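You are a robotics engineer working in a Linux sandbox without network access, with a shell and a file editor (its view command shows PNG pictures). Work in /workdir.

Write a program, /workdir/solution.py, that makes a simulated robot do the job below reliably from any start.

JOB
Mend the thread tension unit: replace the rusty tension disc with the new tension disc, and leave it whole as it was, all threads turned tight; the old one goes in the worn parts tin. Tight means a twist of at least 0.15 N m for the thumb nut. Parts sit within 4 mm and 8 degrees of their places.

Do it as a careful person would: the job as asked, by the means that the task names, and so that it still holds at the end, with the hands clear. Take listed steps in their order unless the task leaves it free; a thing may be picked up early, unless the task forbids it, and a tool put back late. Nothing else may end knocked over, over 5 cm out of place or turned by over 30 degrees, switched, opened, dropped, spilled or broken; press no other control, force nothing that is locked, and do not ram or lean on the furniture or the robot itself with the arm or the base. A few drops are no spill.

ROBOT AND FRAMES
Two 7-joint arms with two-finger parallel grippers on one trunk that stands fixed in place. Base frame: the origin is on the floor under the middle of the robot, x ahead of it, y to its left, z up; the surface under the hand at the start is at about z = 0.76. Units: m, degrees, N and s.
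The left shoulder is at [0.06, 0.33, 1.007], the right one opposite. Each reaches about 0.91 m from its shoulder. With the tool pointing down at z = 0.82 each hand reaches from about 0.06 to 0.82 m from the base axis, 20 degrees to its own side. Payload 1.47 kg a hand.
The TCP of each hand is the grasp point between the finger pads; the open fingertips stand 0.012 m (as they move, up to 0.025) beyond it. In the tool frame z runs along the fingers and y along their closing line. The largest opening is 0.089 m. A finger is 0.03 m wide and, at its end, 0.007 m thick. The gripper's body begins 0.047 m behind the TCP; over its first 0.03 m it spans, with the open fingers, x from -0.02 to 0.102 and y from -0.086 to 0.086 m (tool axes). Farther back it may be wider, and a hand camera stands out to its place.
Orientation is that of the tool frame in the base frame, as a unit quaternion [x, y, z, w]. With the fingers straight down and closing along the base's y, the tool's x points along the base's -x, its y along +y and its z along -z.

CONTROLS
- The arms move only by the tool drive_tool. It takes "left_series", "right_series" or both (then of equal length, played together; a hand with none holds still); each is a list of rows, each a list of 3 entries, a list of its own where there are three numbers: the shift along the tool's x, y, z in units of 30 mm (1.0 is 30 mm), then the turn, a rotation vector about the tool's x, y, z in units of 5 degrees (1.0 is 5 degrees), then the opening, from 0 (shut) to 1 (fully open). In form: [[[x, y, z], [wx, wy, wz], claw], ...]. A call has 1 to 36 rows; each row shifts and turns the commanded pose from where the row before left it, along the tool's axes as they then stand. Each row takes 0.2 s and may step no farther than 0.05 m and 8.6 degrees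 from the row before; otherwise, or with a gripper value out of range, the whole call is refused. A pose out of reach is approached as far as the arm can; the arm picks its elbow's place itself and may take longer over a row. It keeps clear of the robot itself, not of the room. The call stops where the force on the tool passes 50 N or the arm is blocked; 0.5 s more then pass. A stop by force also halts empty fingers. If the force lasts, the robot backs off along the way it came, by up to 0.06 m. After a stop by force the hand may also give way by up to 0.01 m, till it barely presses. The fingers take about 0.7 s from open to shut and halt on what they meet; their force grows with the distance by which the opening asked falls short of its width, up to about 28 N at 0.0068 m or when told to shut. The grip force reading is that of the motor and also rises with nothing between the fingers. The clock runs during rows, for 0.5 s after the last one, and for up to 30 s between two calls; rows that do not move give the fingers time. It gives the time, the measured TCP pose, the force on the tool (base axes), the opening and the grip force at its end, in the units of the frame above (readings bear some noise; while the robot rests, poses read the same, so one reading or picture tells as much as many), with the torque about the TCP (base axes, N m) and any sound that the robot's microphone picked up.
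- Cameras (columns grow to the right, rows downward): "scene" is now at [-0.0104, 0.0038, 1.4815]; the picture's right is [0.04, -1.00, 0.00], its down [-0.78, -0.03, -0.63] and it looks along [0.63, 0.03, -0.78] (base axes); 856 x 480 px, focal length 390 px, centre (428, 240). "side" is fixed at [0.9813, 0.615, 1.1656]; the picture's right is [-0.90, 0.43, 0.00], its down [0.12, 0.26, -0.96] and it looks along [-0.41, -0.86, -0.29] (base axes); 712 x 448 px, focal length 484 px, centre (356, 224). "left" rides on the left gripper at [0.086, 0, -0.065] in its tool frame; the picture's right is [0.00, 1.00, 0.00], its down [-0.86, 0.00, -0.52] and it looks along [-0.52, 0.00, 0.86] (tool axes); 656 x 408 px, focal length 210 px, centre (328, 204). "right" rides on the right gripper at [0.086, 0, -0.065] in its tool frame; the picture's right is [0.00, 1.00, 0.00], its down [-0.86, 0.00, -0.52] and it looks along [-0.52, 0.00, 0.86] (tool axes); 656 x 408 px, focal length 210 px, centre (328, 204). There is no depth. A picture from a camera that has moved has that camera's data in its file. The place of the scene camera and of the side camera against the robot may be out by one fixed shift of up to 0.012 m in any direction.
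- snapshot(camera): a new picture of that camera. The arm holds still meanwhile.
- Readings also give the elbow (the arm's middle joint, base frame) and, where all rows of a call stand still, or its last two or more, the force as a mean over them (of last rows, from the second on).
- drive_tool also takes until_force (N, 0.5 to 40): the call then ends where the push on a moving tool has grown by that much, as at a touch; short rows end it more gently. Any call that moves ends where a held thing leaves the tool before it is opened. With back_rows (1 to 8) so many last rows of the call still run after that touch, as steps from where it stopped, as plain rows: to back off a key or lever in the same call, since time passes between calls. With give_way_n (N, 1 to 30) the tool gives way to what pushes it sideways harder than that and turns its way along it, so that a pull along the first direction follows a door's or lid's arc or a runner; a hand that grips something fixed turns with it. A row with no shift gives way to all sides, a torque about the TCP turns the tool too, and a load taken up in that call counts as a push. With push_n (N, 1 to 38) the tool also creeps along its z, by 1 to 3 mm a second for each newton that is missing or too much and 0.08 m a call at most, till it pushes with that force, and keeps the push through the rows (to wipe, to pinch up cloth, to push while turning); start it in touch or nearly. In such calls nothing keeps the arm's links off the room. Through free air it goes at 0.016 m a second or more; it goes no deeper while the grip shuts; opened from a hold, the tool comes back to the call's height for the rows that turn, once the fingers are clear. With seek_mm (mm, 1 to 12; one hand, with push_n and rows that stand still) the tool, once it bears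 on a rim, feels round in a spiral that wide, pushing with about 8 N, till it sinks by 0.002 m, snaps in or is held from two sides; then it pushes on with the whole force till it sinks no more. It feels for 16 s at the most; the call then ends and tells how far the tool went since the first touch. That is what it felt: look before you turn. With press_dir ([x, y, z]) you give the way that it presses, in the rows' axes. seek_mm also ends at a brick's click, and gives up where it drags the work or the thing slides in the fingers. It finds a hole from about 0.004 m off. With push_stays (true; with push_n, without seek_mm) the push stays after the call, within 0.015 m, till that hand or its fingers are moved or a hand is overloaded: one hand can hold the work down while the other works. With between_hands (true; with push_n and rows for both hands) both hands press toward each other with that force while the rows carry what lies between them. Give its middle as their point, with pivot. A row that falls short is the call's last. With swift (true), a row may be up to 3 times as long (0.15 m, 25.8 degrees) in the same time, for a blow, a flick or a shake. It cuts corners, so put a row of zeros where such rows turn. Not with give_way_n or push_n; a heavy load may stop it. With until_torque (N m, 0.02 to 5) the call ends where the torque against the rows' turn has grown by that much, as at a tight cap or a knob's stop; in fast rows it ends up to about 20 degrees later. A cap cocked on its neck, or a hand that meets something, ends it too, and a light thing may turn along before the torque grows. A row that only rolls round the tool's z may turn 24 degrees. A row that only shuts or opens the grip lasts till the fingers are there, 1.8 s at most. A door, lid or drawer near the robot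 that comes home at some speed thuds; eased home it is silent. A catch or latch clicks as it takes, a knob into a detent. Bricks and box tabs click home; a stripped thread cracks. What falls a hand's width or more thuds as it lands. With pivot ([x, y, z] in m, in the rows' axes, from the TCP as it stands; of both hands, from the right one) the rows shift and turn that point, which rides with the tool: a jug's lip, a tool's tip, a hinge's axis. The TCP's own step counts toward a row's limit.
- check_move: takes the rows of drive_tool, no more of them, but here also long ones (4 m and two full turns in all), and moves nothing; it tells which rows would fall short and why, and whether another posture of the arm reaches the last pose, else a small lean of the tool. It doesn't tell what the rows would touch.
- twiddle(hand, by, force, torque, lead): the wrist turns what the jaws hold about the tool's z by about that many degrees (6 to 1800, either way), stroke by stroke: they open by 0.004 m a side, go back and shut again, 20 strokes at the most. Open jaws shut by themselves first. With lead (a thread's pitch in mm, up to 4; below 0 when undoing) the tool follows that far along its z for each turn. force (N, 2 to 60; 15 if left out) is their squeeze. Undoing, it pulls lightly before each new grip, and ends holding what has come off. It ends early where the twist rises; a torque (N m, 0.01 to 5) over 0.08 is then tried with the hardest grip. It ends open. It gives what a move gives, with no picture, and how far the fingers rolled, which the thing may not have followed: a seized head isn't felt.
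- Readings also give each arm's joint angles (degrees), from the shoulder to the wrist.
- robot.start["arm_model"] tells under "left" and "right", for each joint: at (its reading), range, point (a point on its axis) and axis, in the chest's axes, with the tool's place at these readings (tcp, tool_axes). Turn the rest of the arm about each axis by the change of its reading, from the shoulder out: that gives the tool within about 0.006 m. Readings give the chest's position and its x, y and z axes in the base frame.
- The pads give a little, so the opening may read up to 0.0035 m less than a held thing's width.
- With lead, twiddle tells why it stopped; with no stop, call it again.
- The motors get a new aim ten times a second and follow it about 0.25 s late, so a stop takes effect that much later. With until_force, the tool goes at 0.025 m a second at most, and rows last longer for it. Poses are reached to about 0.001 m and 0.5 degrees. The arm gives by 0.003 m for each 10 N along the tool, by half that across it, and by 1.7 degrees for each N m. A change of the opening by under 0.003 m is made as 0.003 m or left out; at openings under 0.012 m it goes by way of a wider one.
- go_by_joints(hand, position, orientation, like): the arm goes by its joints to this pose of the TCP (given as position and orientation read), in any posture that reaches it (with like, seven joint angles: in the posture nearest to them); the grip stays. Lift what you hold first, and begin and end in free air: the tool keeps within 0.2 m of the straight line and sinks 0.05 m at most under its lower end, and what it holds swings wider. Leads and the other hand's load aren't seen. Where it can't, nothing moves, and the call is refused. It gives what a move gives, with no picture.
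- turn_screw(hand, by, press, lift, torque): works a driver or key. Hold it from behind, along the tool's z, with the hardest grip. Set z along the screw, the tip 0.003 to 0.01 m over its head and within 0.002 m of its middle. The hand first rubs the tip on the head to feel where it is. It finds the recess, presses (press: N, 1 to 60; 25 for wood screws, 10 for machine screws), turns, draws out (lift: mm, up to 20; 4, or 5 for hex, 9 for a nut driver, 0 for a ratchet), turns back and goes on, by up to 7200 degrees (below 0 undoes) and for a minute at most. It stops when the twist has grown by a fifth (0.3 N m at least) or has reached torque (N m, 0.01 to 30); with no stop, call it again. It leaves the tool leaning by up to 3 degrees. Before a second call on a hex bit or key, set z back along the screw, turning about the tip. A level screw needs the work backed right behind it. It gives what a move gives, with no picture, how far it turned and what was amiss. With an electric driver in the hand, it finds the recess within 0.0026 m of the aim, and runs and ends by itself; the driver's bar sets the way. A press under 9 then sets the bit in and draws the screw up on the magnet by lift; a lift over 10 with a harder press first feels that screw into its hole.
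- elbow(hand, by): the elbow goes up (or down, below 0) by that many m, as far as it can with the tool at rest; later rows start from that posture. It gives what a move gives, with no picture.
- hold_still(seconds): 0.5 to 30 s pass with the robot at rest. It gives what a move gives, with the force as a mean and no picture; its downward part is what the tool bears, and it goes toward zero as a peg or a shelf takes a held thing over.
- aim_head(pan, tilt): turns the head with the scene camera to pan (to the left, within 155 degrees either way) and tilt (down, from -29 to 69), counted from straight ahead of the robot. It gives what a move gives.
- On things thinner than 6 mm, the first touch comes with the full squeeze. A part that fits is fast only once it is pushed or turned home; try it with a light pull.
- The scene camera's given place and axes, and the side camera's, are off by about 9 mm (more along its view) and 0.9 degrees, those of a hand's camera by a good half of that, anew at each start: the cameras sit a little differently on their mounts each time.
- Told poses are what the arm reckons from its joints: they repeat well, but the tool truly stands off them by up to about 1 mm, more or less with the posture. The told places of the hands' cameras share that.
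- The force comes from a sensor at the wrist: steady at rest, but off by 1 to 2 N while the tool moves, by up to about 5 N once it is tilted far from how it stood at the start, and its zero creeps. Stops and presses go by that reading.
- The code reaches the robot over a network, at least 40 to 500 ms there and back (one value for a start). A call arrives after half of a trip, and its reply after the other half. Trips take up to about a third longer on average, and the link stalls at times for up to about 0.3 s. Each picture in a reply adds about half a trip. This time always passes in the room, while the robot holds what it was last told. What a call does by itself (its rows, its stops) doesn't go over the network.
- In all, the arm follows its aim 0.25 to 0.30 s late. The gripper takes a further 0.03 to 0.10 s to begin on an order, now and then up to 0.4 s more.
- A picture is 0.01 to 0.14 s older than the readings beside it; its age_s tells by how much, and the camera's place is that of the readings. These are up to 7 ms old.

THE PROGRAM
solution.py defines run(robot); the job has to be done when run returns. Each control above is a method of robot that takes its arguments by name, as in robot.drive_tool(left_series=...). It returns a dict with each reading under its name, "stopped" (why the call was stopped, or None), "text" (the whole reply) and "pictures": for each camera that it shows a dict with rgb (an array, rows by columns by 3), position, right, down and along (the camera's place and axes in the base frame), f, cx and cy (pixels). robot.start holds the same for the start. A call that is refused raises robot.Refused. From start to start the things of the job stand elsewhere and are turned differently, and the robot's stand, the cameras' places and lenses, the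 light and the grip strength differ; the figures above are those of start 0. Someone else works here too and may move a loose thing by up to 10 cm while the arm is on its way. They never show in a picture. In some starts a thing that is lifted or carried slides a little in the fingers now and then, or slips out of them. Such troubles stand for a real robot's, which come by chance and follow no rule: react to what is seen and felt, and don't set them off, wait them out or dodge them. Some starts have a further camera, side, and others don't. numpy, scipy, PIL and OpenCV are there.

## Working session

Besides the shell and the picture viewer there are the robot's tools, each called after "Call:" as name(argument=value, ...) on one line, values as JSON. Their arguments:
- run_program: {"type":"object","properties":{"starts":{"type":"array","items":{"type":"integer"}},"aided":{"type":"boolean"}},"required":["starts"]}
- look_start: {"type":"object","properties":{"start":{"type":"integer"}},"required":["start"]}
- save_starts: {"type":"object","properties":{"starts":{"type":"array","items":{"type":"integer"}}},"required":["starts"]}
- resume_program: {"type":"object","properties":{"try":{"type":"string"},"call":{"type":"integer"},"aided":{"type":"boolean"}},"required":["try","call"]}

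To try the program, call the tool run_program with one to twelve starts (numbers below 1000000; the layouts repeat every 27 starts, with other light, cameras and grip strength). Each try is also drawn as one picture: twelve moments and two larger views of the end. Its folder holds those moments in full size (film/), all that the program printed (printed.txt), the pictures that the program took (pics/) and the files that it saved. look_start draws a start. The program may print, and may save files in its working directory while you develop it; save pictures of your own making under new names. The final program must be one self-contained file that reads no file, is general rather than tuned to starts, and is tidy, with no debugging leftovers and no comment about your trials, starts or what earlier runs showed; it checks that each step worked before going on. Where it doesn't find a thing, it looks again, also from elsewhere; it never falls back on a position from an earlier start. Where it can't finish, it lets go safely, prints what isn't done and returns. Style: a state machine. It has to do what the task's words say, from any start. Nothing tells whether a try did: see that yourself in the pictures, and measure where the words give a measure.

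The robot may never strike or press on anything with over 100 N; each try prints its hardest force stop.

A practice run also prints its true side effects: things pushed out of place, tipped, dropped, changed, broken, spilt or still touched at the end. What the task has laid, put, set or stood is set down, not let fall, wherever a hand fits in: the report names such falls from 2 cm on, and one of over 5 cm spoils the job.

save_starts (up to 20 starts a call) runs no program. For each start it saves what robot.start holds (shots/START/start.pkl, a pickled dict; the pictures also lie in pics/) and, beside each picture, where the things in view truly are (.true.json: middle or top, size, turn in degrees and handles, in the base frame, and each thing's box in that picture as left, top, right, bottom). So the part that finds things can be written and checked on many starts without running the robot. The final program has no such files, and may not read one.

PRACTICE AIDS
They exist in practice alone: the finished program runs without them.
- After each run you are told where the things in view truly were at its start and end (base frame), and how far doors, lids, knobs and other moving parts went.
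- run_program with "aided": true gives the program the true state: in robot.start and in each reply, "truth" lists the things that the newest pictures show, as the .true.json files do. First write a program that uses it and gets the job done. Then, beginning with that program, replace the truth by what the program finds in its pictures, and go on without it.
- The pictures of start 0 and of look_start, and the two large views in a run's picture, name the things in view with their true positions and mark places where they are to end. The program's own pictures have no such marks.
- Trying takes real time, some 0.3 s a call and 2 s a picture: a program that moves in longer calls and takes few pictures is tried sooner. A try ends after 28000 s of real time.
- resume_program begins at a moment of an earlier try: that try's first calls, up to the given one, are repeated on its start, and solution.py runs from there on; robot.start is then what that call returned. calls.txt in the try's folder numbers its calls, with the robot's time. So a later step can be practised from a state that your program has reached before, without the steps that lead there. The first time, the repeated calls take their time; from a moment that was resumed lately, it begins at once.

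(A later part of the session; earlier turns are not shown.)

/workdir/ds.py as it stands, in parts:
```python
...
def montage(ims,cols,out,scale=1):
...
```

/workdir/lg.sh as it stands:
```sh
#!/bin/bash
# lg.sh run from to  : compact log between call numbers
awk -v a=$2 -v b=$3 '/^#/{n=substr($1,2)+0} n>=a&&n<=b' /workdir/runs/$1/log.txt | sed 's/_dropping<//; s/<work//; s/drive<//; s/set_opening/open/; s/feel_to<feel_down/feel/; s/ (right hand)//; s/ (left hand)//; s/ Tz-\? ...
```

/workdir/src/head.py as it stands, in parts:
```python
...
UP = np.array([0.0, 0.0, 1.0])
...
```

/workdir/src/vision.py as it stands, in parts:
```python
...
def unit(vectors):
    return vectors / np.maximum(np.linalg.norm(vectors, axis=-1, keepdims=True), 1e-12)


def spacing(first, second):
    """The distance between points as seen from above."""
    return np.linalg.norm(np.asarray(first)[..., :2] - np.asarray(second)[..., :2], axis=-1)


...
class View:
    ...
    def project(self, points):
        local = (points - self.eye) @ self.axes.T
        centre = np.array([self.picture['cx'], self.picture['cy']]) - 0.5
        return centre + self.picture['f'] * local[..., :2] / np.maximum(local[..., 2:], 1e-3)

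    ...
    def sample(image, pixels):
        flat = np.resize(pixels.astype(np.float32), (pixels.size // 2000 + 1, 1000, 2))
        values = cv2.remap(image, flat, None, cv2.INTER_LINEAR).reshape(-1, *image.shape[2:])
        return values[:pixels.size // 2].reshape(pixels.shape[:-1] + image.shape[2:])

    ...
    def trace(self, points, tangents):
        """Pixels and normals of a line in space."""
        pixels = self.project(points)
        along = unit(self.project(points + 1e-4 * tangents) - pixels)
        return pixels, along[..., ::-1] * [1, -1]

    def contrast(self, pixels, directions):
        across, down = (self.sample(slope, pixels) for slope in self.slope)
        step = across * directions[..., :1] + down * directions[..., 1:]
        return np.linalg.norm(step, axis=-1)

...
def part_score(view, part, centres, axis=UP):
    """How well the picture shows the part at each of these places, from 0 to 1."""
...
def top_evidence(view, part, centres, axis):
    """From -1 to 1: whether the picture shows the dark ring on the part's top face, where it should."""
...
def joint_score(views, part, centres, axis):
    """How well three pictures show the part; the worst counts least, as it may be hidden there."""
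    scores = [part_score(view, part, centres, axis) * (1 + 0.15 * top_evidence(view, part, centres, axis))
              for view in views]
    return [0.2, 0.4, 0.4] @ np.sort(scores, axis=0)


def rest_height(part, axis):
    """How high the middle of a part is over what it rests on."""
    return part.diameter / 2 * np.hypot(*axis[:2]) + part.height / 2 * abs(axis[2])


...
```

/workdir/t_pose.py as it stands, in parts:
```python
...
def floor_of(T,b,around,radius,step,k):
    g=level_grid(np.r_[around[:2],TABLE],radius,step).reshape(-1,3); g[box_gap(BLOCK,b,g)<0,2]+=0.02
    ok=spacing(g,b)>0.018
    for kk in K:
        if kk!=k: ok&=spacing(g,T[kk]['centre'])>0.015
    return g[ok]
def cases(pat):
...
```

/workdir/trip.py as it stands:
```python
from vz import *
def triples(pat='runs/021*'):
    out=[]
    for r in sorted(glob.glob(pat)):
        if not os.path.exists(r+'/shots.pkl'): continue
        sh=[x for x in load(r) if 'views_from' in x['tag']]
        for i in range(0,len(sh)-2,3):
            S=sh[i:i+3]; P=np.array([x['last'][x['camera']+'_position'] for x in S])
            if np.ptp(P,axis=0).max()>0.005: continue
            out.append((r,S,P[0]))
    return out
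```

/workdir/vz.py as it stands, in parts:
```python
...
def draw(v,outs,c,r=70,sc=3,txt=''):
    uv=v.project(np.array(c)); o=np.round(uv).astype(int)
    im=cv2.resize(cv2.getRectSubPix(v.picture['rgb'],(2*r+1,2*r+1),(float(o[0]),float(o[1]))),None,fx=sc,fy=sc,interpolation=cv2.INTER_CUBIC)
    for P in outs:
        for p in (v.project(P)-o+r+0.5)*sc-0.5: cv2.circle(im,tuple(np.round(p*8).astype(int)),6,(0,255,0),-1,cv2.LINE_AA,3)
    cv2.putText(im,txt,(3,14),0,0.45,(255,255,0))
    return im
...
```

```bash
cd /workdir; ./lg.sh 023_start45 222 335 215 | grep -v ' snap \| box '
```

```text
#222 443s move<go<grasp l [569.7, -83.7, 827.8] ln-0.1,-0.0 yw50 j-81 F[-0.3, 0.2, 0.1] w27.2/0  
#223 445s feel_to<descend<grasp l [569.0, -84.0, 792.9] ln-0.1,-0.0 yw50 j-80 F[-0.4, 0.4, 0.0] w27.2/0  
#224 447s open<grasp l [569.0, -84.1, 793.2] ln-0.1,-0.0 yw50 j-80 F[-0.4, 0.3, -0.1] w14.4/23  spr[571, -82, 771] y-68
#225 448s lift<rise<lift_clear l [568.9, -83.7, 872.9] ln-0.1,-0.0 yw50 j-82 F[-0.4, 0.4, -0.9] w14.4/22  spr[571, -82, 850] y-68
#226 450s move<go<travel l [681.4, 65.4, 875.3] ln-0.1,-0.1 yw38 j-111 F[-0.5, -0.1, -0.2] w14.4/22  spr[683, 67, 853] y-80
   held spring [-0.0029] 0.4517766796616051
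#228 452s move<go<fit l [679.1, 64.8, 873.1] ln0.0,0.0 yw38 j-110 F[-0.2, 0.3, -0.1] w14.4/23  spr[681, 67, 850] y-80
#229 455s feel<thread_on l [679.6, 64.7, 852.5] ln0.0,0.0 yw38 j-110 F[-0.3, 0.3, 0.7] w14.4/23 STOP 8: force spr[681, 66, 830] y-80
   INJECT spring 6
#230 456s feel<thread_on l [679.6, 64.6, 852.5] ln0.0,0.0 yw38 j-110 F[-0.4, 0.5, 0.3] w14.4/23 STOP 2: force 
#231 458s feel<thread_on l [679.6, 64.6, 852.5] ln0.0,0.0 yw38 j-110 F[-0.5, 0.3, 0.0] w14.4/23  
#232 464s thread_on<fit l [680.0, 65.9, 834.8] ln0.0,0.0 yw38 j-110 F[-0.5, 0.5, 0.5] w14.4/23 the left tool went since the first touch: [0.0004, 0.0014, -0.0177] STOP 3: it sank and bears again, or is held from two
#233 466s feel<thread_on l [680.1, 65.7, 834.8] ln0.0,0.0 yw38 j-110 F[-0.3, 0.3, 0.2] w14.4/23 STOP 2: force 
#234 467s open<let_go<fit l [680.1, 65.7, 834.8] ln-0.1,-0.0 yw38 j-110 F[-0.4, 0.1, 0.0] w26.4/0  
#235 468s lift<rise<lift_clear l [679.6, 66.0, 872.8] ln-0.1,-0.0 yw38 j-110 F[-0.4, 0.7, -0.2] w26.4/0  
#236 471s move<go<travel l [581.3, -8.1, 873.1] ln0.3,-0.0 yw40 j-97 F[-0.5, 0.2, -0.1] w38.4/0  
   pick thumb nut [ 0.5884 -0.004   0.7676] 0.805840618180532
#238 473s move<go<grasp l [588.1, -4.2, 823.1] ln0.1,-0.1 yw40 j-96 F[-0.5, 0.1, 0.2] w38.4/0  
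#239 475s feel_to<descend<grasp l [588.0, -3.9, 788.1] ln0.3,-0.0 yw40 j-95 F[-0.4, 0.5, 0.0] w38.4/0  
#240 477s open<grasp l [588.9, -3.8, 788.0] ln0.1,-0.1 yw40 j-96 F[-0.3, 0.5, 0.0] w24.8/28  nut[589, -3, 768] y23 t1
#241 479s lift<rise<lift_clear l [588.3, -3.0, 872.9] ln0.1,-0.1 yw40 j-97 F[-0.3, 0.3, -0.3] w24.8/28  nut[589, -3, 853] y23 t1
#242 480s move<go<travel l [680.5, 65.8, 875.1] ln0.1,-0.1 yw40 j-108 F[-0.6, -0.2, 0.1] w24.8/29  nut[681, 66, 855] y23 t1
#243 484s move<go<travel l [680.8, 66.3, 874.7] ln0.0,0.0 yw-63 j132 F[-0.6, 0.4, -0.1] w24.8/28  nut[681, 66, 857] y-79
#244 485s move<go<travel l [680.9, 66.3, 874.8] ln0.1,-0.1 yw-63 j132 F[-0.4, 0.4, 0.0] w24.8/28  
   held thumb nut [-0.0038] 0.4851096364482671
#246 487s move<go<fit l [680.0, 69.5, 867.6] ln0.1,-0.1 yw-63 j132 F[-0.4, 0.4, 0.0] w24.8/28  nut[680, 69, 850] y-79
#247 489s feel<thread_on l [680.4, 69.3, 857.8] ln0.1,-0.1 yw-63 j132 F[0.0, -0.4, 0.2] w24.8/28 STOP 5: force nut[680, 69, 840] y-79
#248 493s fit l [678.8, 66.2, 857.9] ln0.3,-0.1 yw7 j-139 F[-0.5, -0.3, 4.8] w24.8/28  nut[679, 66, 840] y-9
#249 494s lift<comes_away<fit l [677.6, 66.6, 858.0] ln0.2,-0.1 yw7 j-138 F[-0.1, 0.4, 0.5] w24.8/28  nut[678, 67, 840] y-9
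#250 495s lift<comes_away<fit l [677.6, 66.3, 858.0] ln0.2,-0.1 yw7 j-138 F[-0.2, 0.2, 0.3] w24.8/28  nut[678, 66, 840] y-9
#251 497s open<let_go<fit l [677.6, 66.3, 857.9] ln0.2,-0.1 yw7 j-138 F[-0.2, 0.1, 0.2] w36.8/0  spr[683, 68, 812] y-80 nut[533, -2, 769] y66 t173
#252 498s lift<rise<lift_clear l [677.8, 66.9, 873.3] ln0.2,-0.1 yw7 j-139 F[-0.4, 0.2, -0.2] w36.8/0  nut[526, -4, 767] y77 t180
#253 501s move<go<travel l [680.7, 65.7, 875.5] ln-0.1,0.3 yw-70 j127 F[-0.2, 0.4, 0.0] w36.8/0  
#255 504s feel_to<descend<reach_nut l [682.1, 65.7, 858.8] ln0.0,0.3 yw-70 j126 F[-0.3, 0.3, 0.2] w36.8/0  
#256 506s regrip_nut<screw_down l [682.0, 66.4, 858.6] ln-0.0,0.3 yw-36 j158 F[-0.5, 0.2, 0.0] w36.8/0  
#257 507s open<regrip_nut<screw_down l [681.6, 65.9, 858.4] ln-0.1,0.1 yw-36 j158 F[-0.2, 0.1, 0.1] w0.0/23  
#258 509s rest<recover l [681.5, 65.9, 858.4] ln-0.1,0.1 yw-36 j158 F[-0.1, 0.4, 0.4] w0.0/22  
#259 510s open<let_go<recover l [681.7, 66.0, 858.4] ln-0.1,0.1 yw-36 j158 F[-0.1, 0.2, 0.3] w36.8/0  
#260 512s lift<rise<lift_clear l [681.7, 66.4, 873.3] ln-0.1,0.1 yw-36 j158 F[-0.3, 0.2, 0.3] w36.8/0  
#261 513s move<go<travel l [681.4, 66.5, 875.2] ln-0.1,-0.3 yw-45 j150 F[-0.5, 0.3, 0.0] w36.8/0  
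#263 516s move<go<feel_top l [681.4, 66.6, 879.6] ln-0.1,-0.2 yw-45 j150 F[-0.5, 0.3, 0.2] w10.8/0  
#264 517s open<feel_top<probe l [681.4, 66.6, 879.7] ln-0.1,-0.2 yw-45 j150 F[-0.4, 0.2, 0.0] w10.8/0  
#265 520s feel<feel_top l [682.1, 66.4, 848.3] ln-0.1,-0.2 yw-45 j150 F[-0.6, 0.2, 0.9] w10.8/0 STOP 10: force 
#266 521s feel<feel_top l [682.2, 66.5, 848.3] ln-0.1,-0.2 yw-45 j150 F[-0.2, 0.1, 0.9] w10.8/0 STOP 2: force spr[683, 68, 812] y-80 t1
#267 522s lift<feel_top<probe l [681.6, 66.2, 872.7] ln-0.1,-0.2 yw-45 j150 F[-0.3, 0.3, 0.0] w10.8/0  spr[683, 68, 812] y-79
   rise thumb nut -0.014999999999999944
#268 525s move<go<travel l [681.7, 66.2, 948.0] ln-0.0,0.2 yw-75 j123 F[-0.4, 0.2, 0.2] w88.8/0  
#270 528s move<go<travel l [681.0, 65.8, 951.4] ln0.1,0.2 yw162 j6 F[-0.2, 0.3, 0.1] w88.8/0  
#272 531s move<go<travel l [681.3, 66.2, 951.3] ln0.1,0.0 yw36 j-115 F[-0.1, 0.7, 0.3] w88.8/0  
   rough thumb nut 0.7920047049256691 [ 0.5274 -0.0058  0.7676]
#274 539s move<go<travel l [527.2, -5.1, 874.2] ln0.1,0.0 yw18 j-116 F[-0.3, 0.4, 0.1] w88.8/0  
#276 542s move<go<travel l [527.0, -4.9, 874.3] ln0.1,-0.2 yw133 j-7 F[-0.3, 0.6, 0.1] w88.8/0  
#278 545s move<go<travel l [527.6, -4.6, 874.2] ln-0.2,0.0 yw-100 j113 F[-0.1, 0.2, 0.0] w88.8/0  
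   close thumb nut 0.9621674564225716 [ 0.5254 -0.0058  0.7676] [0. 0. 1.]
#280 552s move<go<travel l [525.6, -6.1, 873.9] ln-0.1,0.1 yw-120 j94 F[-0.2, 0.1, 0.3] w38.4/0  
#281 553s move<go<grasp l [525.5, -6.2, 823.2] ln-0.1,0.1 yw-120 j94 F[-0.1, 0.1, 0.4] w38.4/0  
#282 556s feel_to<descend<grasp l [525.4, -6.0, 788.5] ln-0.1,0.1 yw-120 j94 F[-0.5, 0.3, 0.3] w38.4/0  
#283 557s open<grasp l [525.4, -5.9, 788.5] ln-0.1,0.1 yw-120 j94 F[-0.6, 0.3, 0.3] w24.8/28  nut[526, -4, 768] y77 t180
#284 559s lift<rise<lift_clear l [525.1, -5.6, 873.2] ln-0.1,0.1 yw-120 j94 F[-0.4, 0.1, 0.0] w24.8/28  nut[526, -4, 852] y77 t180
   INJECT thumb nut 2
#285 561s move<go<travel l [649.8, 50.9, 875.3] ln-0.2,0.1 yw-120 j83 F[-0.1, 0.1, 0.7] w28.0/0  nut[593, 27, 767] y71 t180
#286 563s move<go<travel l [649.7, 51.8, 875.1] ln-0.1,0.1 yw-120 j83 F[-0.3, 0.3, 0.1] w0.0/22  
#287 565s rest<recover l [649.7, 51.8, 875.2] ln-0.1,0.1 yw-120 j83 F[-0.2, 0.1, 0.0] w0.0/22  
#288 566s open<let_go<recover l [649.7, 51.8, 875.2] ln-0.1,0.1 yw-120 j83 F[-0.2, 0.1, 0.1] w36.8/0  
#289 567s move<go<travel l [681.2, 65.5, 875.8] ln0.1,0.1 yw-118 j83 F[-0.4, -0.3, 0.5] w36.8/0  
#291 570s move<go<feel_top l [682.0, 66.3, 878.6] ln0.0,0.2 yw-118 j83 F[-0.2, 0.0, 0.0] w10.8/0  
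#292 571s open<feel_top<probe l [682.0, 66.2, 878.5] ln-0.0,0.3 yw-118 j83 F[-0.1, -0.1, 0.0] w10.8/0  
#293 574s feel<feel_top l [682.0, 66.4, 848.1] ln-0.0,0.3 yw-118 j82 F[-0.7, 0.1, 0.9] w10.8/0 STOP 10: force spr[683, 68, 812] y-79 t1
#294 576s feel<feel_top l [682.0, 66.4, 848.1] ln-0.0,0.3 yw-118 j82 F[-0.4, 0.0, 0.6] w10.8/0 STOP 2: force 
#295 577s lift<feel_top<probe l [681.5, 66.4, 873.4] ln0.0,0.2 yw-118 j83 F[-0.3, 0.1, 0.1] w10.8/0  spr[683, 68, 812] y-80
   rise thumb nut -0.015200000000000033
#296 578s move<go<travel l [647.3, 34.8, 949.5] ln0.0,-0.3 yw-118 j87 F[-0.7, 0.3, -0.1] w88.4/0  
#297 580s move<go<travel l [648.3, 34.2, 950.7] ln0.2,-0.3 yw-84 j119 F[-0.4, 0.2, 0.1] w88.4/0  
#298 581s move<go<travel l [648.3, 34.4, 950.5] ln0.3,-0.2 yw-84 j119 F[-0.5, 0.2, 0.1] w88.4/0  
#300 584s move<go<travel l [648.1, 34.3, 950.3] ln-0.2,-0.1 yw157 j6 F[-0.1, 0.0, 0.2] w88.4/0  
#302 587s move<go<travel l [647.4, 34.4, 950.3] ln0.0,0.0 yw31 j-113 F[-0.2, 0.2, 0.2] w88.4/0  
   rough thumb nut 1.0577091295540226 [0.5939 0.0241 0.7676]
#304 591s move<go<travel l [593.6, 25.1, 873.4] ln-0.1,-0.2 yw21 j-117 F[-0.5, 0.2, 0.5] w88.4/0  
#306 594s move<go<travel l [593.8, 25.5, 873.2] ln-0.1,-0.2 yw139 j-8 F[-0.5, 0.3, 0.0] w88.4/0  
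#308 597s move<go<travel l [593.6, 25.5, 873.1] ln0.1,0.2 yw-93 j112 F[-0.6, 0.4, 0.2] w88.4/0  
   close thumb nut 0.995453690574295 [0.5939 0.0251 0.7676] [0. 0. 1.]
#310 604s move<go<travel l [593.8, 24.7, 873.1] ln0.1,-0.1 yw-80 j124 F[-0.5, 0.2, 0.1] w38.8/0  
#311 606s move<go<grasp l [593.7, 25.0, 822.8] ln0.1,-0.1 yw-80 j123 F[-0.3, 0.2, 0.5] w38.8/0  
#312 608s feel_to<descend<grasp l [594.0, 24.6, 787.9] ln0.1,-0.1 yw-80 j123 F[-0.4, 0.1, 0.1] w38.8/0  
#313 610s open<grasp l [594.0, 24.7, 788.0] ln0.1,-0.1 yw-80 j123 F[-0.4, 0.1, 0.0] w25.6/28  nut[593, 27, 768] y71 t180
#314 612s lift<rise<lift_clear l [593.9, 25.1, 872.8] ln0.1,-0.1 yw-80 j124 F[-0.4, 0.2, -0.3] w25.6/28  nut[593, 28, 852] y71 t180
#315 614s move<go<travel l [680.9, 66.8, 875.2] ln0.0,0.0 yw-80 j118 F[-0.4, 0.3, -0.1] w25.6/28  nut[681, 69, 855] y71 t180
#316 615s move<go<travel l [680.9, 66.5, 875.5] ln-0.0,-0.1 yw-48 j148 F[-0.4, 0.1, 0.1] w25.6/28  nut[680, 68, 855] y103 t180
#317 616s move<go<travel l [681.2, 66.4, 875.3] ln-0.0,-0.1 yw-47 j149 F[-0.5, 0.4, -0.2] w25.6/28  
   held thumb nut [0.0045] 0.47057706986407927
#319 618s move<go<fit l [684.8, 62.5, 868.1] ln0.1,-0.0 yw-47 j149 F[-0.4, 0.2, 0.5] w25.6/28  nut[683, 64, 848] y104 t180
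#320 620s feel<thread_on l [685.1, 62.8, 860.5] ln-0.0,-0.1 yw-47 j149 F[-0.6, 0.1, 0.6] w25.6/28 STOP 4: force nut[684, 65, 840] y104 t180
#321 621s feel<thread_on l [685.0, 62.9, 860.5] ln-0.0,-0.1 yw-47 j149 F[-0.8, 0.1, 0.6] w25.6/28 STOP 2: force 
#322 629s thread_on<fit l [682.9, 67.0, 850.9] ln0.1,-0.2 yw-47 j148 F[-0.5, -0.4, 0.5] w25.6/28 the left tool went since the first touch: [-0.0017, 0.0039, -0.0094] STOP 3: it sank and bears again, or is held from 
#323 630s rest<recover l [682.9, 66.9, 850.9] ln0.1,-0.2 yw-47 j148 F[-0.7, 0.0, 0.2] w25.6/28  
#324 632s lift<rise<recover l [683.1, 67.1, 873.1] ln0.1,-0.2 yw-47 j149 F[-0.3, 0.2, -0.1] w25.6/28  nut[682, 69, 853] y104 t180
#325 634s move<go<travel l [681.7, 65.9, 874.9] ln0.2,-0.2 yw-46 j150 F[-0.4, 0.3, -0.1] w25.6/28  nut[680, 68, 855] y105 t180
   held thumb nut [0.0045] 0.4442168153883441
#327 636s move<go<fit l [685.2, 63.6, 866.8] ln0.2,-0.2 yw-46 j150 F[-0.3, 0.1, 0.3] w25.6/28  nut[684, 65, 846] y105 t180
#328 637s feel<thread_on l [685.0, 63.4, 860.3] ln0.2,-0.2 yw-46 j150 F[-0.3, 0.2, 0.6] w25.6/28 STOP 4: force nut[684, 65, 840] y105 t180
#329 638s feel<thread_on l [685.1, 63.3, 860.3] ln0.2,-0.2 yw-46 j150 F[-0.3, 0.1, 0.6] w25.6/28 STOP 2: force 
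#330 645s thread_on<fit l [683.5, 67.1, 851.1] ln-0.2,-0.2 yw-46 j149 F[-1.2, -0.3, 1.1] w25.6/27 the left tool went since the first touch: [-0.0016, 0.0032, -0.0094] STOP 3: it sank and bears again, or is held from
#331 647s rest<recover l [683.5, 67.1, 851.1] ln-0.2,-0.2 yw-46 j149 F[-0.9, 0.1, 0.5] w25.6/28  nut[682, 69, 831] y105 t180
#332 649s lift<rise<recover l [684.2, 67.2, 873.3] ln-0.2,-0.2 yw-46 j150 F[-0.5, 0.2, -0.1] w25.6/28  nut[683, 69, 853] y105 t180
#333 651s move<go<travel l [582.5, -7.4, 872.9] ln0.0,0.0 yw-70 j137 F[-0.7, 0.2, -0.1] w24.8/28  nut[582, -5, 853] y95 t180
#335 654s move<go<set_down l [582.1, -8.7, 818.6] ln0.0,0.0 yw-70 j136 F[-0.6, 0.3, -0.1] w24.8/28  nut[581, -6, 798] y95 t180
```

```bash
cd /workdir; cat t_held.py | head -40; grep -h "held " runs/02[23]*/log.txt | sed 's/\[ */[/' | awk '{k=$2; n=NF; v=$(n-1); gsub(/[\[\]]/,"",v); printf "%s %.1f %.2f\n",k,v*1000,$n}' | sort | awk '{a[$1]=a[$1]" "$2"/"$3} END{for(k in a) print k":"a[k]}'; grep -h "comes_away<fit" -B1 runs/02[23]*/log.txt | grep -v '^--' | sed 's/_dropping<//; s/drive<//' | awk '{for(i=1;i<=NF;i++){if($i~/^ln/) z=$(i-1); if($i~/^F\[/) f=$(i+2)}; printf "%s z%s f%s  ",substr($3,1,4),z,f; if(NR%3==0) print ""}'
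```

```text
exec(open('/workdir/vz.py').read())
M=pickle.load(open('/workdir/mounts.pkl','rb'))
from collections import defaultdict
R=defaultdict(list); ims=[]
for s in (0,1,2,3,4,6,8,9,14):
    sh=load(f'/workdir/runs/013_start{s}'); m,off=M[s]
    for i,x in enumerate(sh):
        if i<2: continue
        l=x['last']; side=x['camera']; tcp=np.array(l[side+'_position']); Rt=Rotation.from_quat(l[side+'_orientation'])
        if Rt.apply([0,0,1])[2]>-0.99 or l[side+'_gripper_force']<8 or tcp[2]<0.86: continue
        for k,P in K.items():
            p=np.array(x['truth'][k]['centre'])+off
            if np.hypot(*(p-tcp)[:2])>0.01 or abs(tcp[2]-0.022-p[2])>0.005: continue
            v=View(pic(x),m,tips(x)); ex=tcp+(P.height/2-P.clearance-tip_length(P.diameter))*UP; ax=Rt.apply([1,0,0])
            t=np.linspace(-0.008,0.008,41); sc=part_score(v,P,ex+t[:,None]*ax)
            q=fit_outlines(lambda q:[(v,*part_outline(P,ex+q[0]*ax,UP,v.eye))],[t[sc.argmax()]],[.003],(2,1.5))
            q2=fit_outlines(lambda q:[(v,*part_outline(P,ex+q[0]*ax,UP,v.eye))],[0],[.003],(3,2,1.5))
            tr=(p-ex)@ax
            R[k].append([(t[sc.argmax()]-tr)*1e3,(q[0]-tr)*1e3,(q2[0]-tr)*1e3,tr*1e3,sc.max()])
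            if k=='spr' and 'fit' in x['tag']: ims.append(draw(v,[part_outline(P,ex+q[0]*ax,UP,v.eye)[0]],ex,28,3,'%.1f %.2f'%(q[0]*1e3,sc.max())))
for k in R: A=np.array(R[k]); print(k,len(A),A.mean(0).round(2),A.std(0).round(2),np.abs(A).max(0).round(1),A[:,4].min().round(2))
montage(ims[:9],9,'/workdir/pics/a.png')
645s: 0.0/0.00
328s: 0.0/0.00
193s: 0.0/0.00
334s: 0.0/0.00
213s: 0.0/0.00
433s: 0.0/0.00
340s: 0.0/0.00
312s: 0.0/0.00
288s: 0.0/0.00
195s: 0.0/0.00
new: -0.3/0.82 -0.4/0.71 -0.5/0.81 -0.6/0.73 -0.7/0.83 -0.7/0.84 -0.8/0.57 -0.9/0.77 -1.0/0.56 -1.0/0.67 -1.1/0.65 -1.3/0.75 -1.5/0.77 -1.6/0.75 -1.6/0.80 -3.1/0.23 0.2/0.71 0.5/0.84 0.9/0.70
308s: 0.0/0.00
266s: 0.0/0.00
150s: 0.0/0.00
464s: 0.0/0.00
413s: 0.0/0.00
371s: 0.0/0.00
198s: 0.0/0.00
1111s: 0.0/0.00
297s: 0.0/0.00
251s: 0.0/0.00
223s: 0.0/0.00 0.0/0.00
218s: 0.0/0.00 0.0/0.00
200s: 0.0/0.00
125s: 0.0/0.00
thumb: -0.1/0.60 -0.1/0.68 -0.3/0.74 -0.4/0.63 -0.4/0.68 -0.6/0.63 -0.8/0.56 -0.8/0.70 -1.0/0.59 -1.0/0.64 -1.3/0.61 -1.6/0.41 -1.6/0.65 -1.8/0.59 -2.4/0.61 -3.8/0.49 0.0/0.69 0.0/0.69 0.5/0.52 4.5/0.44 4.5/0.47
629s: 0.0/0.00
438s: 0.0/0.00
350s: 0.0/0.00
280s: 0.0/0.00
131s: 0.0/0.00
pressure: -0.0/0.73 -0.1/0.72 -0.1/0.72 -0.1/0.73 -0.2/0.74 -0.2/0.75 -0.2/0.77 -0.5/0.68 -0.6/0.73 -0.8/0.49 -1.0/0.72 -1.0/0.76 -3.8/0.38 0.1/0.51 0.3/0.72 0.4/0.75 0.5/0.54 0.9/0.57 1.2/0.60 8.0/0.23
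351s: 0.0/0.00
346s: 0.0/0.00
225s: 0.0/0.00
352s: 0.0/0.00
324s: 0.0/0.00
282s: 0.0/0.00
spring: -0.4/0.50 -0.8/0.55 -0.8/0.59 -1.1/0.49 -1.1/0.56 -1.1/0.60 -1.2/0.39 -1.2/0.47 -1.3/0.50 -1.3/0.51 -1.7/0.46 -2.0/0.45 -2.1/0.43 -2.3/0.40 -2.5/0.42 -2.6/0.45 -2.9/0.45 -3.7/0.44 0.2/0.54
260s: 0.0/0.00
190s: 0.0/0.00
261s: 0.0/0.00
186s: 0.0/0.00
135s: 0.0/0.00
332s: 0.0/0.00
206s: 0.0/0.00
192s: 0.0/0.00
fit< z855.4] f3.7]  lift z855.5] f-3.2]  lift z855.5] f1.9]  
fit< z853.0] f2.6]  lift z853.0] f-2.9]  lift z853.0] f1.4]  
fit< z855.5] f3.2]  lift z855.5] f-2.4]  lift z855.5] f1.8]  
fit< z856.1] f3.1]  lift z856.1] f-1.8]  lift z856.1] f1.3]  
fit< z854.9] f4.3]  lift z854.9] f-2.8]  lift z854.9] f-0.5]  
fit< z855.5] f4.6]  lift z855.5] f-3.4]  lift z855.5] f1.3]  
fit< z859.9] f4.0]  lift z861.9] f0.0]  fit< z855.6] f1.6]  
lift z855.6] f-3.8]  lift z855.6] f1.1]  fit< z855.6] f3.3]  
lift z855.6] f-2.4]  lift z855.6] f2.7]  fit< z855.1] f3.8]  
lift z855.1] f-3.6]  lift z855.1] f-0.8]  fit< z854.6] f3.4]  
lift z854.6] f-2.1]  lift z854.6] f2.3]  fit< z854.6] f2.7]  
lift z854.6] f-3.0]  lift z854.5] f2.3]  fit< z855.3] f2.5]  
lift z855.3] f-1.4]  lift z855.3] f2.6]  fit< z856.1] f3.8]  
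lift z856.1] f-4.0]  lift z856.1] f-0.4]  fit< z855.7] f3.2]  
lift z855.7] f-2.4]  lift z855.7] f1.8]  fit< z855.5] f2.6]  
lift z855.5] f-5.7]  lift z855.5] f-0.8]  fit< z856.1] f3.1]  
lift z856.2] f-3.3]  lift z856.1] f-0.2]  fit< z857.9] f4.8]  
lift z858.0] f0.5]  lift z858.0] f0.3]  fit< z855.7] f2.5]  
lift z855.7] f-1.6]  lift z855.7] f2.3]  
```

```bash
cd /workdir; cat > t_flip.py <<'E'
from t_pose import *
ims=[]
for r,S,T,k,part,c,vs,b,P in cases('runs/02[0123]*'):
    if k!='nut' or 20<T[k]['tilt']<160 or spacing(c,P)>0.03: continue
    fl=floor_of(T,b,c,0.004,0.001,k); o=[]
    for axis in (UP,-UP):
        cs=fl+rest_height(part,axis)*UP; sc=joint_score(vs,part,cs,axis); p=cs[sc.argmax()]
        o.append('%.2f raw%s ev%s'%(sc.max(),np.round([part_score(v,part,p,axis) for v in vs],2),np.round([top_evidence(v,part,p,UP) for v in vs],1)))
    print(r[5:],S[-1]['n'],'T%d'%T[k]['tilt'],' | '.join(o))
    for v in vs[:2]:
        im=draw(v,[],c,r=24,sc=4,txt='%s t%d'%(r[5:],T[k]['tilt'])); ims.append((255*np.clip(im/255.*1.0,0,1)**0.6).astype('u1'))
montage(ims,8,'/tmp/m.png')
E
python3 t_flip.py
```

```text
021_start0 98 T0 0.94 raw[0.79 0.8  0.86] ev[1. 1. 1.] | 0.59 raw[0.63 0.51 0.6 ] ev[-1. -1.  1.]
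021_start1 74 T0 0.68 raw[0.29 0.75 0.59] ev[1. 1. 1.] | 0.51 raw[0.3  0.76 0.36] ev[-1.   0.3 -1. ]
021_start4 76 T0 0.84 raw[0.6  0.81 0.72] ev[1. 1. 1.] | 0.57 raw[0.42 0.8  0.39] ev[1. 1. 1.]
021_start6 72 T0 0.97 raw[0.78 0.88 0.84] ev[1. 1. 1.] | 0.60 raw[0.39 0.47 0.84] ev[-1. -1.  1.]
021_start6 142 T0 0.94 raw[0.81 0.85 0.75] ev[1. 1. 1.] | 0.58 raw[0.81 0.44 0.41] ev[1. 1. 1.]
021_start8 72 T0 0.75 raw[0.68 0.65 0.6 ] ev[1. 1. 1.] | 0.51 raw[0.66 0.43 0.38] ev[1. 1. 1.]
021_start8 98 T0 0.99 raw[0.82 0.79 0.94] ev[1. 1. 1.] | 0.65 raw[0.42 0.62 0.8 ] ev[-1. -1.  1.]
021_start8 129 T0 0.98 raw[0.93 0.8  0.79] ev[1. 1. 1.] | 0.66 raw[0.94 0.44 0.49] ev[1. 1. 1.]
023_start34 71 T0 1.00 raw[0.82 0.87 0.9 ] ev[1. 1. 1.] | 0.63 raw[0.38 0.54 0.85] ev[1. 1. 1.]
023_start34 234 T0 1.01 raw[0.82 0.9  0.88] ev[1. 1. 1.] | 0.61 raw[0.4  0.9  0.43] ev[1. 1. 1.]
023_start36 68 T0 0.85 raw[0.74 0.58 0.82] ev[1. 1. 1.] | 0.55 raw[0.38 0.37 0.81] ev[1. 1. 1.]
023_start36 94 T0 1.00 raw[0.94 0.8  0.84] ev[1. 1. 1.] | 0.62 raw[0.92 0.36 0.44] ev[1. 1. 1.]
023_start38 71 T0 0.97 raw[0.82 0.76 0.9 ] ev[1. 1. 1.] | 0.60 raw[0.41 0.38 0.9 ] ev[1. 1. 1.]
023_start38 257 T0 0.94 raw[0.79 0.76 0.88] ev[1. 1. 1.] | 0.61 raw[0.43 0.45 0.85] ev[1. 1. 1.]
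023_start38 284 T0 0.96 raw[0.83 0.72 0.9 ] ev[1. 1. 1.] | 0.62 raw[0.47 0.78 0.53] ev[1. 1. 1.]
023_start39 92 T0 1.00 raw[0.83 0.8  0.95] ev[1. 1. 1.] | 0.63 raw[0.5  0.35 0.89] ev[1. 1. 1.]
023_start44 71 T0 0.96 raw[0.79 0.86 0.83] ev[1. 1. 1.] | 0.63 raw[0.44 0.52 0.84] ev[1. 1. 1.]
023_start45 68 T0 0.89 raw[0.63 0.77 0.86] ev[1. 1. 1.] | 0.57 raw[0.35 0.37 0.87] ev[1. 1. 1.]
023_start45 279 T180 0.98 raw[0.82 0.81 0.9 ] ev[1. 1. 1.] | 0.84 raw[0.87 0.71 0.88] ev[1. 1. 1.]
023_start45 309 T180 1.00 raw[0.81 0.83 0.93] ev[1. 1. 1.] | 0.83 raw[0.85 0.62 0.92] ev[1. 1. 1.]
023_start45 367 T180 1.01 raw[0.89 0.82 0.9 ] ev[1. 1. 1.] | 0.83 raw[0.82 0.61 0.94] ev[1. 1. 1.]
023_start45 394 T0 1.00 raw[0.83 0.8  0.95] ev[1. 1. 1.] | 0.60 raw[0.44 0.35 0.87] ev[1. 1. 1.]
```

View /tmp/m.png

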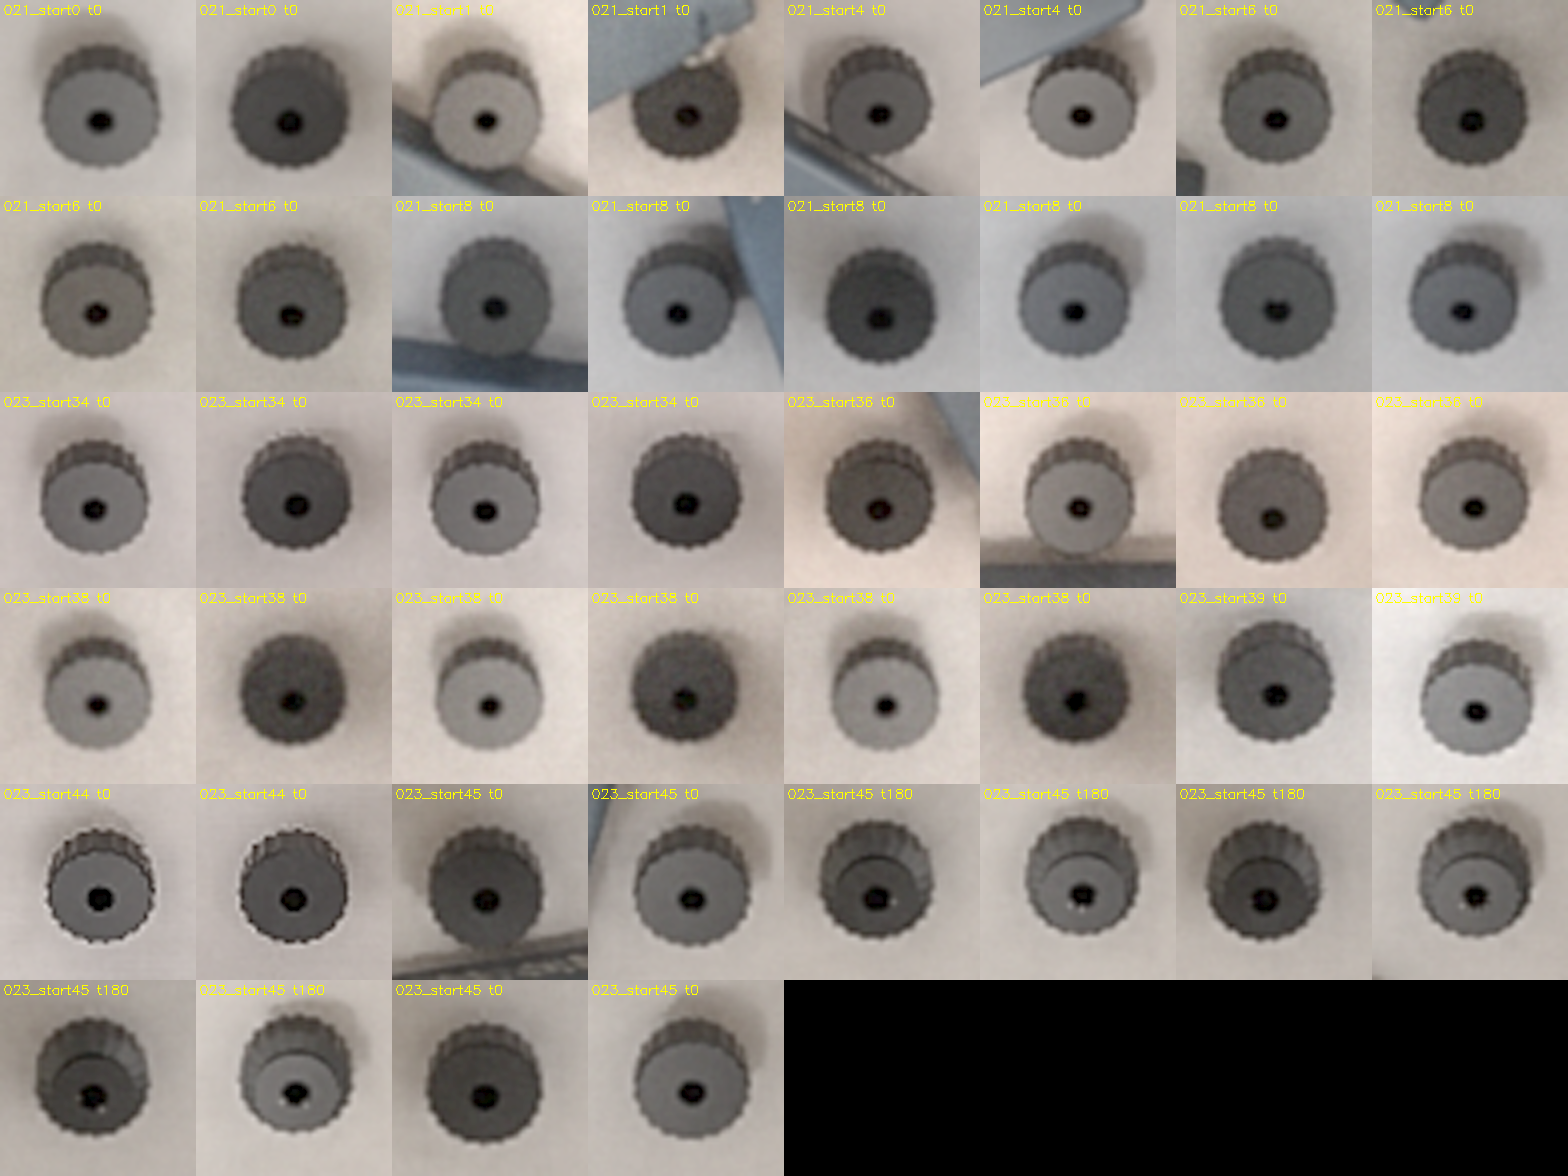

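```bash
cd /workdir; cat > t_flip.py <<'E'
from t_pose import *
ang=np.radians(np.arange(0,360,30)); sp=np.c_[np.cos(ang),np.sin(ang),0*ang]
for r,S,T,k,part,c,vs,b,P in cases('runs/02[0123]*'):
    if k not in('nut','cup') or 20<T[k]['tilt']<160 or spacing(c,P)>0.03: continue
    fl=floor_of(T,b,c,0.004,0.001,k); o=[]
    axis=-UP if k=='nut' else UP
    cs=fl+rest_height(part,axis)*UP; sc=sum(part_score(v,part,cs,axis) for v in vs); p=cs[sc.argmax()]
    top=p+(part.height/2 if k=='nut' else 0.0025)*UP
    for rr in ((0.0075,0.0085,0.0095) if k=='nut' else (0.011,0.012,0.0132)):
        o.append('%s'%np.round([np.percentile(v.sample(v.relief,v.project(top+rr*sp)),70) for v in vs],2))
    o.append('ctr %s'%np.round([np.percentile(v.sample(v.relief,v.project(top+0.0058*sp)),50) for v in vs],2))
    print(k,r[5:],S[-1]['n'],'T%d'%T[k]['tilt'],' | '.join(o))
E
python3 t_flip.py | sort -k1,1 -k4,4
```

```text
cup 021_start10 180 T0 [0.09 0.12 0.24] | [0.27 0.23 0.52] | [0.36 0.27 0.3 ] | ctr [0.03 0.03 0.02]
cup 021_start10 208 T0 [0.05 0.12 0.42] | [0.15 0.18 0.41] | [0.32 0.25 0.34] | ctr [0.02 0.02 0.02]
cup 021_start4 166 T0 [0.07 0.06 0.33] | [0.11 0.1  0.25] | [0.22 0.21 0.24] | ctr [0.02 0.02 0.02]
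cup 021_start6 262 T0 [0.1  0.1  0.27] | [0.23 0.15 0.34] | [0.23 0.22 0.18] | ctr [0.03 0.02 0.02]
cup 022_start28 131 T0 [0.21 0.07 0.11] | [0.33 0.17 0.25] | [0.2  0.24 0.28] | ctr [0.02 0.03 0.02]
cup 022_start48 139 T0 [0.17 0.07 0.12] | [0.32 0.18 0.26] | [0.2  0.21 0.23] | ctr [0.01 0.02 0.01]
cup 023_start35 145 T0 [0.26 0.16 0.07] | [0.31 0.21 0.15] | [0.23 0.23 0.24] | ctr [0.02 0.02 0.03]
cup 023_start35 163 T0 [0.28 0.09 0.11] | [0.29 0.15 0.15] | [0.18 0.22 0.22] | ctr [0.02 0.02 0.03]
cup 023_start42 187 T0 [0.06 0.1  0.25] | [0.16 0.24 0.24] | [0.29 0.25 0.13] | ctr [0.02 0.03 0.02]
cup 023_start44 117 T0 [0.16 0.19 0.49] | [0.25 0.24 0.3 ] | [0.26 0.28 0.4 ] | ctr [0.02 0.02 0.01]
cup 023_start45 203 T0 [0.28 0.06 0.1 ] | [0.32 0.13 0.18] | [0.24 0.27 0.3 ] | ctr [0.02 0.02 0.02]
nut 021_start0 98 T0 [0.12 0.31 0.17] | [0.19 0.21 0.21] | [0.2  0.14 0.15] | ctr [0.11 0.06 0.05]
nut 021_start1 74 T0 [0.22 0.35 0.24] | [0.2  0.23 0.24] | [0.19 0.22 0.18] | ctr [0.1  0.24 0.07]
nut 021_start4 76 T0 [0.04 0.02 0.04] | [0.07 0.06 0.04] | [0.17 0.15 0.03] | ctr [0.02 0.02 0.01]
nut 021_start6 142 T0 [0.02 0.04 0.06] | [0.07 0.03 0.06] | [0.19 0.11 0.09] | ctr [0.02 0.03 0.02]
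nut 021_start6 72 T0 [0.13 0.12 0.12] | [0.21 0.15 0.2 ] | [0.17 0.16 0.2 ] | ctr [0.03 0.03 0.04]
nut 021_start8 129 T0 [0.01 0.04 0.03] | [0.03 0.03 0.04] | [0.16 0.11 0.07] | ctr [0.02 0.02 0.03]
nut 021_start8 72 T0 [0.02 0.08 0.08] | [0.02 0.05 0.09] | [0.06 0.15 0.1 ] | ctr [0.02 0.02 0.02]
nut 021_start8 98 T0 [0.3  0.12 0.25] | [0.27 0.21 0.27] | [0.15 0.16 0.17] | ctr [0.06 0.06 0.08]
nut 023_start34 234 T0 [0.08 0.03 0.04] | [0.07 0.07 0.04] | [0.13 0.28 0.1 ] | ctr [0.01 0.03 0.01]
nut 023_start34 71 T0 [0.04 0.02 0.01] | [0.03 0.02 0.04] | [0.14 0.07 0.14] | ctr [0.01 0.02 0.01]
nut 023_start36 68 T0 [0.04 0.06 0.03] | [0.04 0.04 0.07] | [0.11 0.1  0.21] | ctr [0.03 0.02 0.03]
nut 023_start36 94 T0 [0.02 0.08 0.04] | [0.09 0.09 0.04] | [0.25 0.12 0.12] | ctr [0.02 0.02 0.02]
nut 023_start38 257 T0 [0.01 0.04 0.03] | [0.02 0.11 0.03] | [0.06 0.27 0.06] | ctr [0.01 0.04 0.02]
nut 023_start38 284 T0 [0.01 0.05 0.02] | [0.02 0.09 0.02] | [0.06 0.25 0.06] | ctr [0.02 0.04 0.02]
nut 023_start38 71 T0 [0.03 0.04 0.01] | [0.03 0.05 0.05] | [0.12 0.1  0.15] | ctr [0.02 0.04 0.01]
nut 023_start39 92 T0 [0.02 0.03 0.01] | [0.02 0.04 0.02] | [0.06 0.13 0.12] | ctr [0.02 0.02 0.02]
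nut 023_start44 71 T0 [0.02 0.01 0.01] | [0.03 0.01 0.02] | [0.1  0.03 0.14] | ctr [0.01 0.02 0.02]
nut 023_start45 394 T0 [0.03 0.08 0.01] | [0.04 0.05 0.03] | [0.1  0.12 0.16] | ctr [0.02 0.02 0.01]
nut 023_start45 68 T0 [0.05 0.1  0.01] | [0.04 0.1  0.04] | [0.13 0.09 0.17] | ctr [0.03 0.02 0.01]
nut 023_start45 279 T180 [0.04 0.08 0.05] | [0.12 0.1  0.07] | [0.28 0.09 0.21] | ctr [0.02 0.02 0.02]
nut 023_start45 309 T180 [0.04 0.1  0.05] | [0.12 0.08 0.07] | [0.27 0.08 0.18] | ctr [0.03 0.03 0.02]
nut 023_start45 367 T180 [0.08 0.07 0.05] | [0.1  0.14 0.05] | [0.18 0.17 0.15] | ctr [0.03 0.01 0.02]
```

```bash
cd /workdir; cat > t_flip.py <<'E'
from t_pose import *
rs=np.arange(0.006,0.0135,0.0005)
print(' '*26,(rs*1000).round(1))
for r,S,T,k,part,c,vs,b,P in cases('runs/02[0123]*'):
    if k not in('nut',) or 20<T[k]['tilt']<160 or spacing(c,P)>0.03: continue
    fl=floor_of(T,b,c,0.004,0.001,k); o=[]
    for axis in (UP,-UP)[:1+(T[k]['tilt']>90)]:
        cs=fl+rest_height(part,axis)*UP; sc=joint_score(vs,part,cs,axis); p=cs[sc.argmax()]
        top=p+part.height/2*UP; prof=[]
        for v in vs:
            t=unit((v.eye-top)*[1,1,0]); sp=Rotation.from_euler('z',np.linspace(-50,50,9)[:,None],degrees=True).apply(t)
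            prof.append([v.contrast(*v.trace(top+rr*sp,np.cross(UP,sp))).mean() for rr in rs])
        print('%-20s T%-3d'%(r[5:]+' %d'%S[-1]['n'],T[k]['tilt']),' '.join('%4d'%x for x in 1000*np.mean(prof,0)),(1000*(p-c)).round(1))
E
python3 t_flip.py
```

```text
                           [ 6.   6.5  7.   7.5  8.   8.5  9.   9.5 10.  10.5 11.  11.5 12.  12.5
 13. ]
021_start0 98        T0      5    5    5    5    8   15   27   41   52   56   56   53   55   59   71 [-1.   1.   0.5]
021_start1 74        T0     15   14   18   27   40   52   56   54   49   52   59   66   81  101  117 [-1.  -1.   0.5]
021_start4 76        T0      5    5    5    6    7   10   17   34   59   79   82   81   88   93   93 [-1.  -2.   0.5]
021_start6 72        T0     11   10    9   10   14   20   28   33   36   42   52   60   65   68   76 [ 0.  -1.   0.5]
021_start6 142       T0     10    9    9    9   10   13   18   28   38   47   51   55   52   54   65 [0.  0.  0.5]
021_start8 72        T0      6    6    6    7    8    9   13   22   33   43   51   59   65   69   74 [1.  2.  0.5]
021_start8 98        T0      8    7    7   10   15   24   34   39   40   33   29   34   49   73   95 [2.  0.  0.5]
021_start8 129       T0      7    7    8    8    8   13   21   31   41   46   42   36   40   60   82 [1.  0.  0.5]
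023_start34 71       T0      7    7    7    7    9   15   25   39   52   57   51   54   63   76   94 [0.  0.  0.5]
023_start34 234      T0      5    6    7    7    7    9   18   36   56   68   67   54   47   60   79 [1.  0.  0.5]
023_start36 68       T0      8    9   10    9   12   21   31   42   50   53   52   49   49   57   74 [ 0.  -2.   0.5]
023_start36 94       T0      7    8    8    9   10   14   19   23   27   38   50   59   59   63   78 [-1.  -1.   0.5]
023_start38 71       T0     10   10   10    9   10   14   17   23   34   49   66   79   87   92  101 [1.  1.  0.5]
023_start38 257      T0     11   11   12   12   12   14   23   39   56   69   74   71   70   73   86 [0.  0.  0.5]
023_start38 284      T0     13   11   11   14   20   31   47   63   75   76   65   52   54   70   89 [ 0.  -1.   0.5]
023_start39 92       T0      9   10    8    8    8   15   27   39   49   60   66   67   63   67   85 [-1.   0.   0.5]
023_start44 71       T0      5    4    5    5    5    5    6   14   32   58   79   73   59   48   59 [0.  0.  0.5]
023_start45 68       T0      8    7    7    8    8   11   17   25   40   62   77   80   74   69   77 [-1.  -2.   0.5]
023_start45 279      T180    9   21   41   60   61   41   50   70   74   48   21   11   22   39   58 [ 0.  -2.   0.5]
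023_start45 279      T180    9   21   41   60   61   41   50   70   74   48   21   11   22   39   58 [ 0.  -2.   0.5]
023_start45 309      T180   18   36   56   66   52   31   49   67   62   40   25   21   28   43   61 [ 1.  -2.   0.5]
023_start45 309      T180   18   36   56   66   52   31   49   67   62   40   25   21   28   43   61 [ 1.  -2.   0.5]
023_start45 367      T180   15   28   45   62   71   71   53   51   54   42   23   18   27   43   59 [ 0.  -2.   0.5]
023_start45 367      T180   20   38   58   68   55   33   41   59   60   47   33   26   30   44   61 [ 1.  -2.   0.5]
023_start45 394      T0      7    8    8    7    6   11   16   17   24   40   60   75   76   75   83 [-1.  -1.   0.5]
```

```bash
cd /workdir; cat > t_flip.py <<'E'
from t_pose import *
rs=np.arange(0.009,0.0155,0.0005)
print(' '*26,(rs*1000).round(1))
ims=[]
for r,S,T,k,part,c,vs,b,P in cases('runs/0[12]*'):
    if k not in('cup',) or 20<T[k]['tilt']<160 or spacing(c,P)>0.05: continue
    fl=floor_of(T,b,c,0.004,0.001,k); o=[]
    for axis in (UP,-UP)[:1+(T[k]['tilt']>90)]:
        cs=fl+rest_height(part,axis)*UP; sc=joint_score(vs,part,cs,axis); p=cs[sc.argmax()]
        top=p+0.0025*UP; prof=[]
        for v in vs:
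            t=unit((v.eye-top)*[1,1,0]); sp=Rotation.from_euler('z',np.linspace(-50,50,9)[:,None],degrees=True).apply(t)
            prof.append([v.contrast(*v.trace(top+rr*sp,np.cross(UP,sp))).mean() for rr in rs])
        print('%-20s T%-3d'%(r[5:]+' %d'%S[-1]['n'],T[k]['tilt']),' '.join('%4d'%x for x in 1000*np.mean(prof,0)),(1000*(p-c)).round(1),'%.2f'%sc.max())
    ims.append(draw(vs[0],[],c,r=30,sc=3,txt='%s t%d'%(r[5:],T[k]['tilt'])))
montage(ims,8,'/tmp/m.png')
E
python3 t_flip.py; grep -h -o "cup\[[^]]*\] y-\?[0-9]* t1[5-8][0-9]" runs/*/log.txt | head; grep -l "cup\[[^]]*\] y-\?[0-9]* t1[5-8][0-9]" runs/*/log.txt
```

```text
                           [ 9.   9.5 10.  10.5 11.  11.5 12.  12.5 13.  13.5 14.  14.5 15. ]
021_start10 180      T0     12   11   11   14   21   33   48   76  121  181  248  289  304 [-1.  1.  0.] 0.83
021_start10 208      T0      9    9   13   18   26   38   55   77  105  134  169  209  252 [ 0. -1.  0.] 1.02
021_start4 166       T0     17   15   17   22   30   43   60   81  108  139  169  193  211 [ 0. -3.  0.] 0.84
021_start6 262       T0     16   15   14   15   20   29   42   60   89  129  175  214  240 [-1.  0.  0.] 0.98
021_start6 287       T0     45   47   55   65   74   89  109  128  143  155  164  173  173 [-1.  2.  0.] 0.81
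022_start28 131      T0     14   15   14   13   14   24   42   63   88  123  164  205  237 [0. 1. 0.] 0.92
022_start48 139      T0     10   10    9    9   10   13   23   42   69  105  149  194  230 [0. 1. 0.] 0.99
023_start35 145      T0     10    9   10   13   19   27   42   62   89  120  156  188  214 [-1. -2.  0.] 1.00
023_start35 163      T0     10    8   10   14   21   32   46   65   88  118  152  186  213 [-1. -2.  0.] 0.96
023_start42 187      T0     41   37   34   33   34   38   44   57   79  115  151  177  183 [2. 1. 0.] 0.68
023_start44 117      T0      9    8    8    8   14   23   37   58   80  106  132  161  192 [ 1. -1.  0.] 0.95
023_start45 203      T0     10   10   13   22   36   55   83  115  150  183  216  238  249 [ 0. -3.  0.] 0.77
cup[510, -867, 6] y-19 t174
cup[506, -870, 4] y-57 t180
runs/021_start0/log.txt
```

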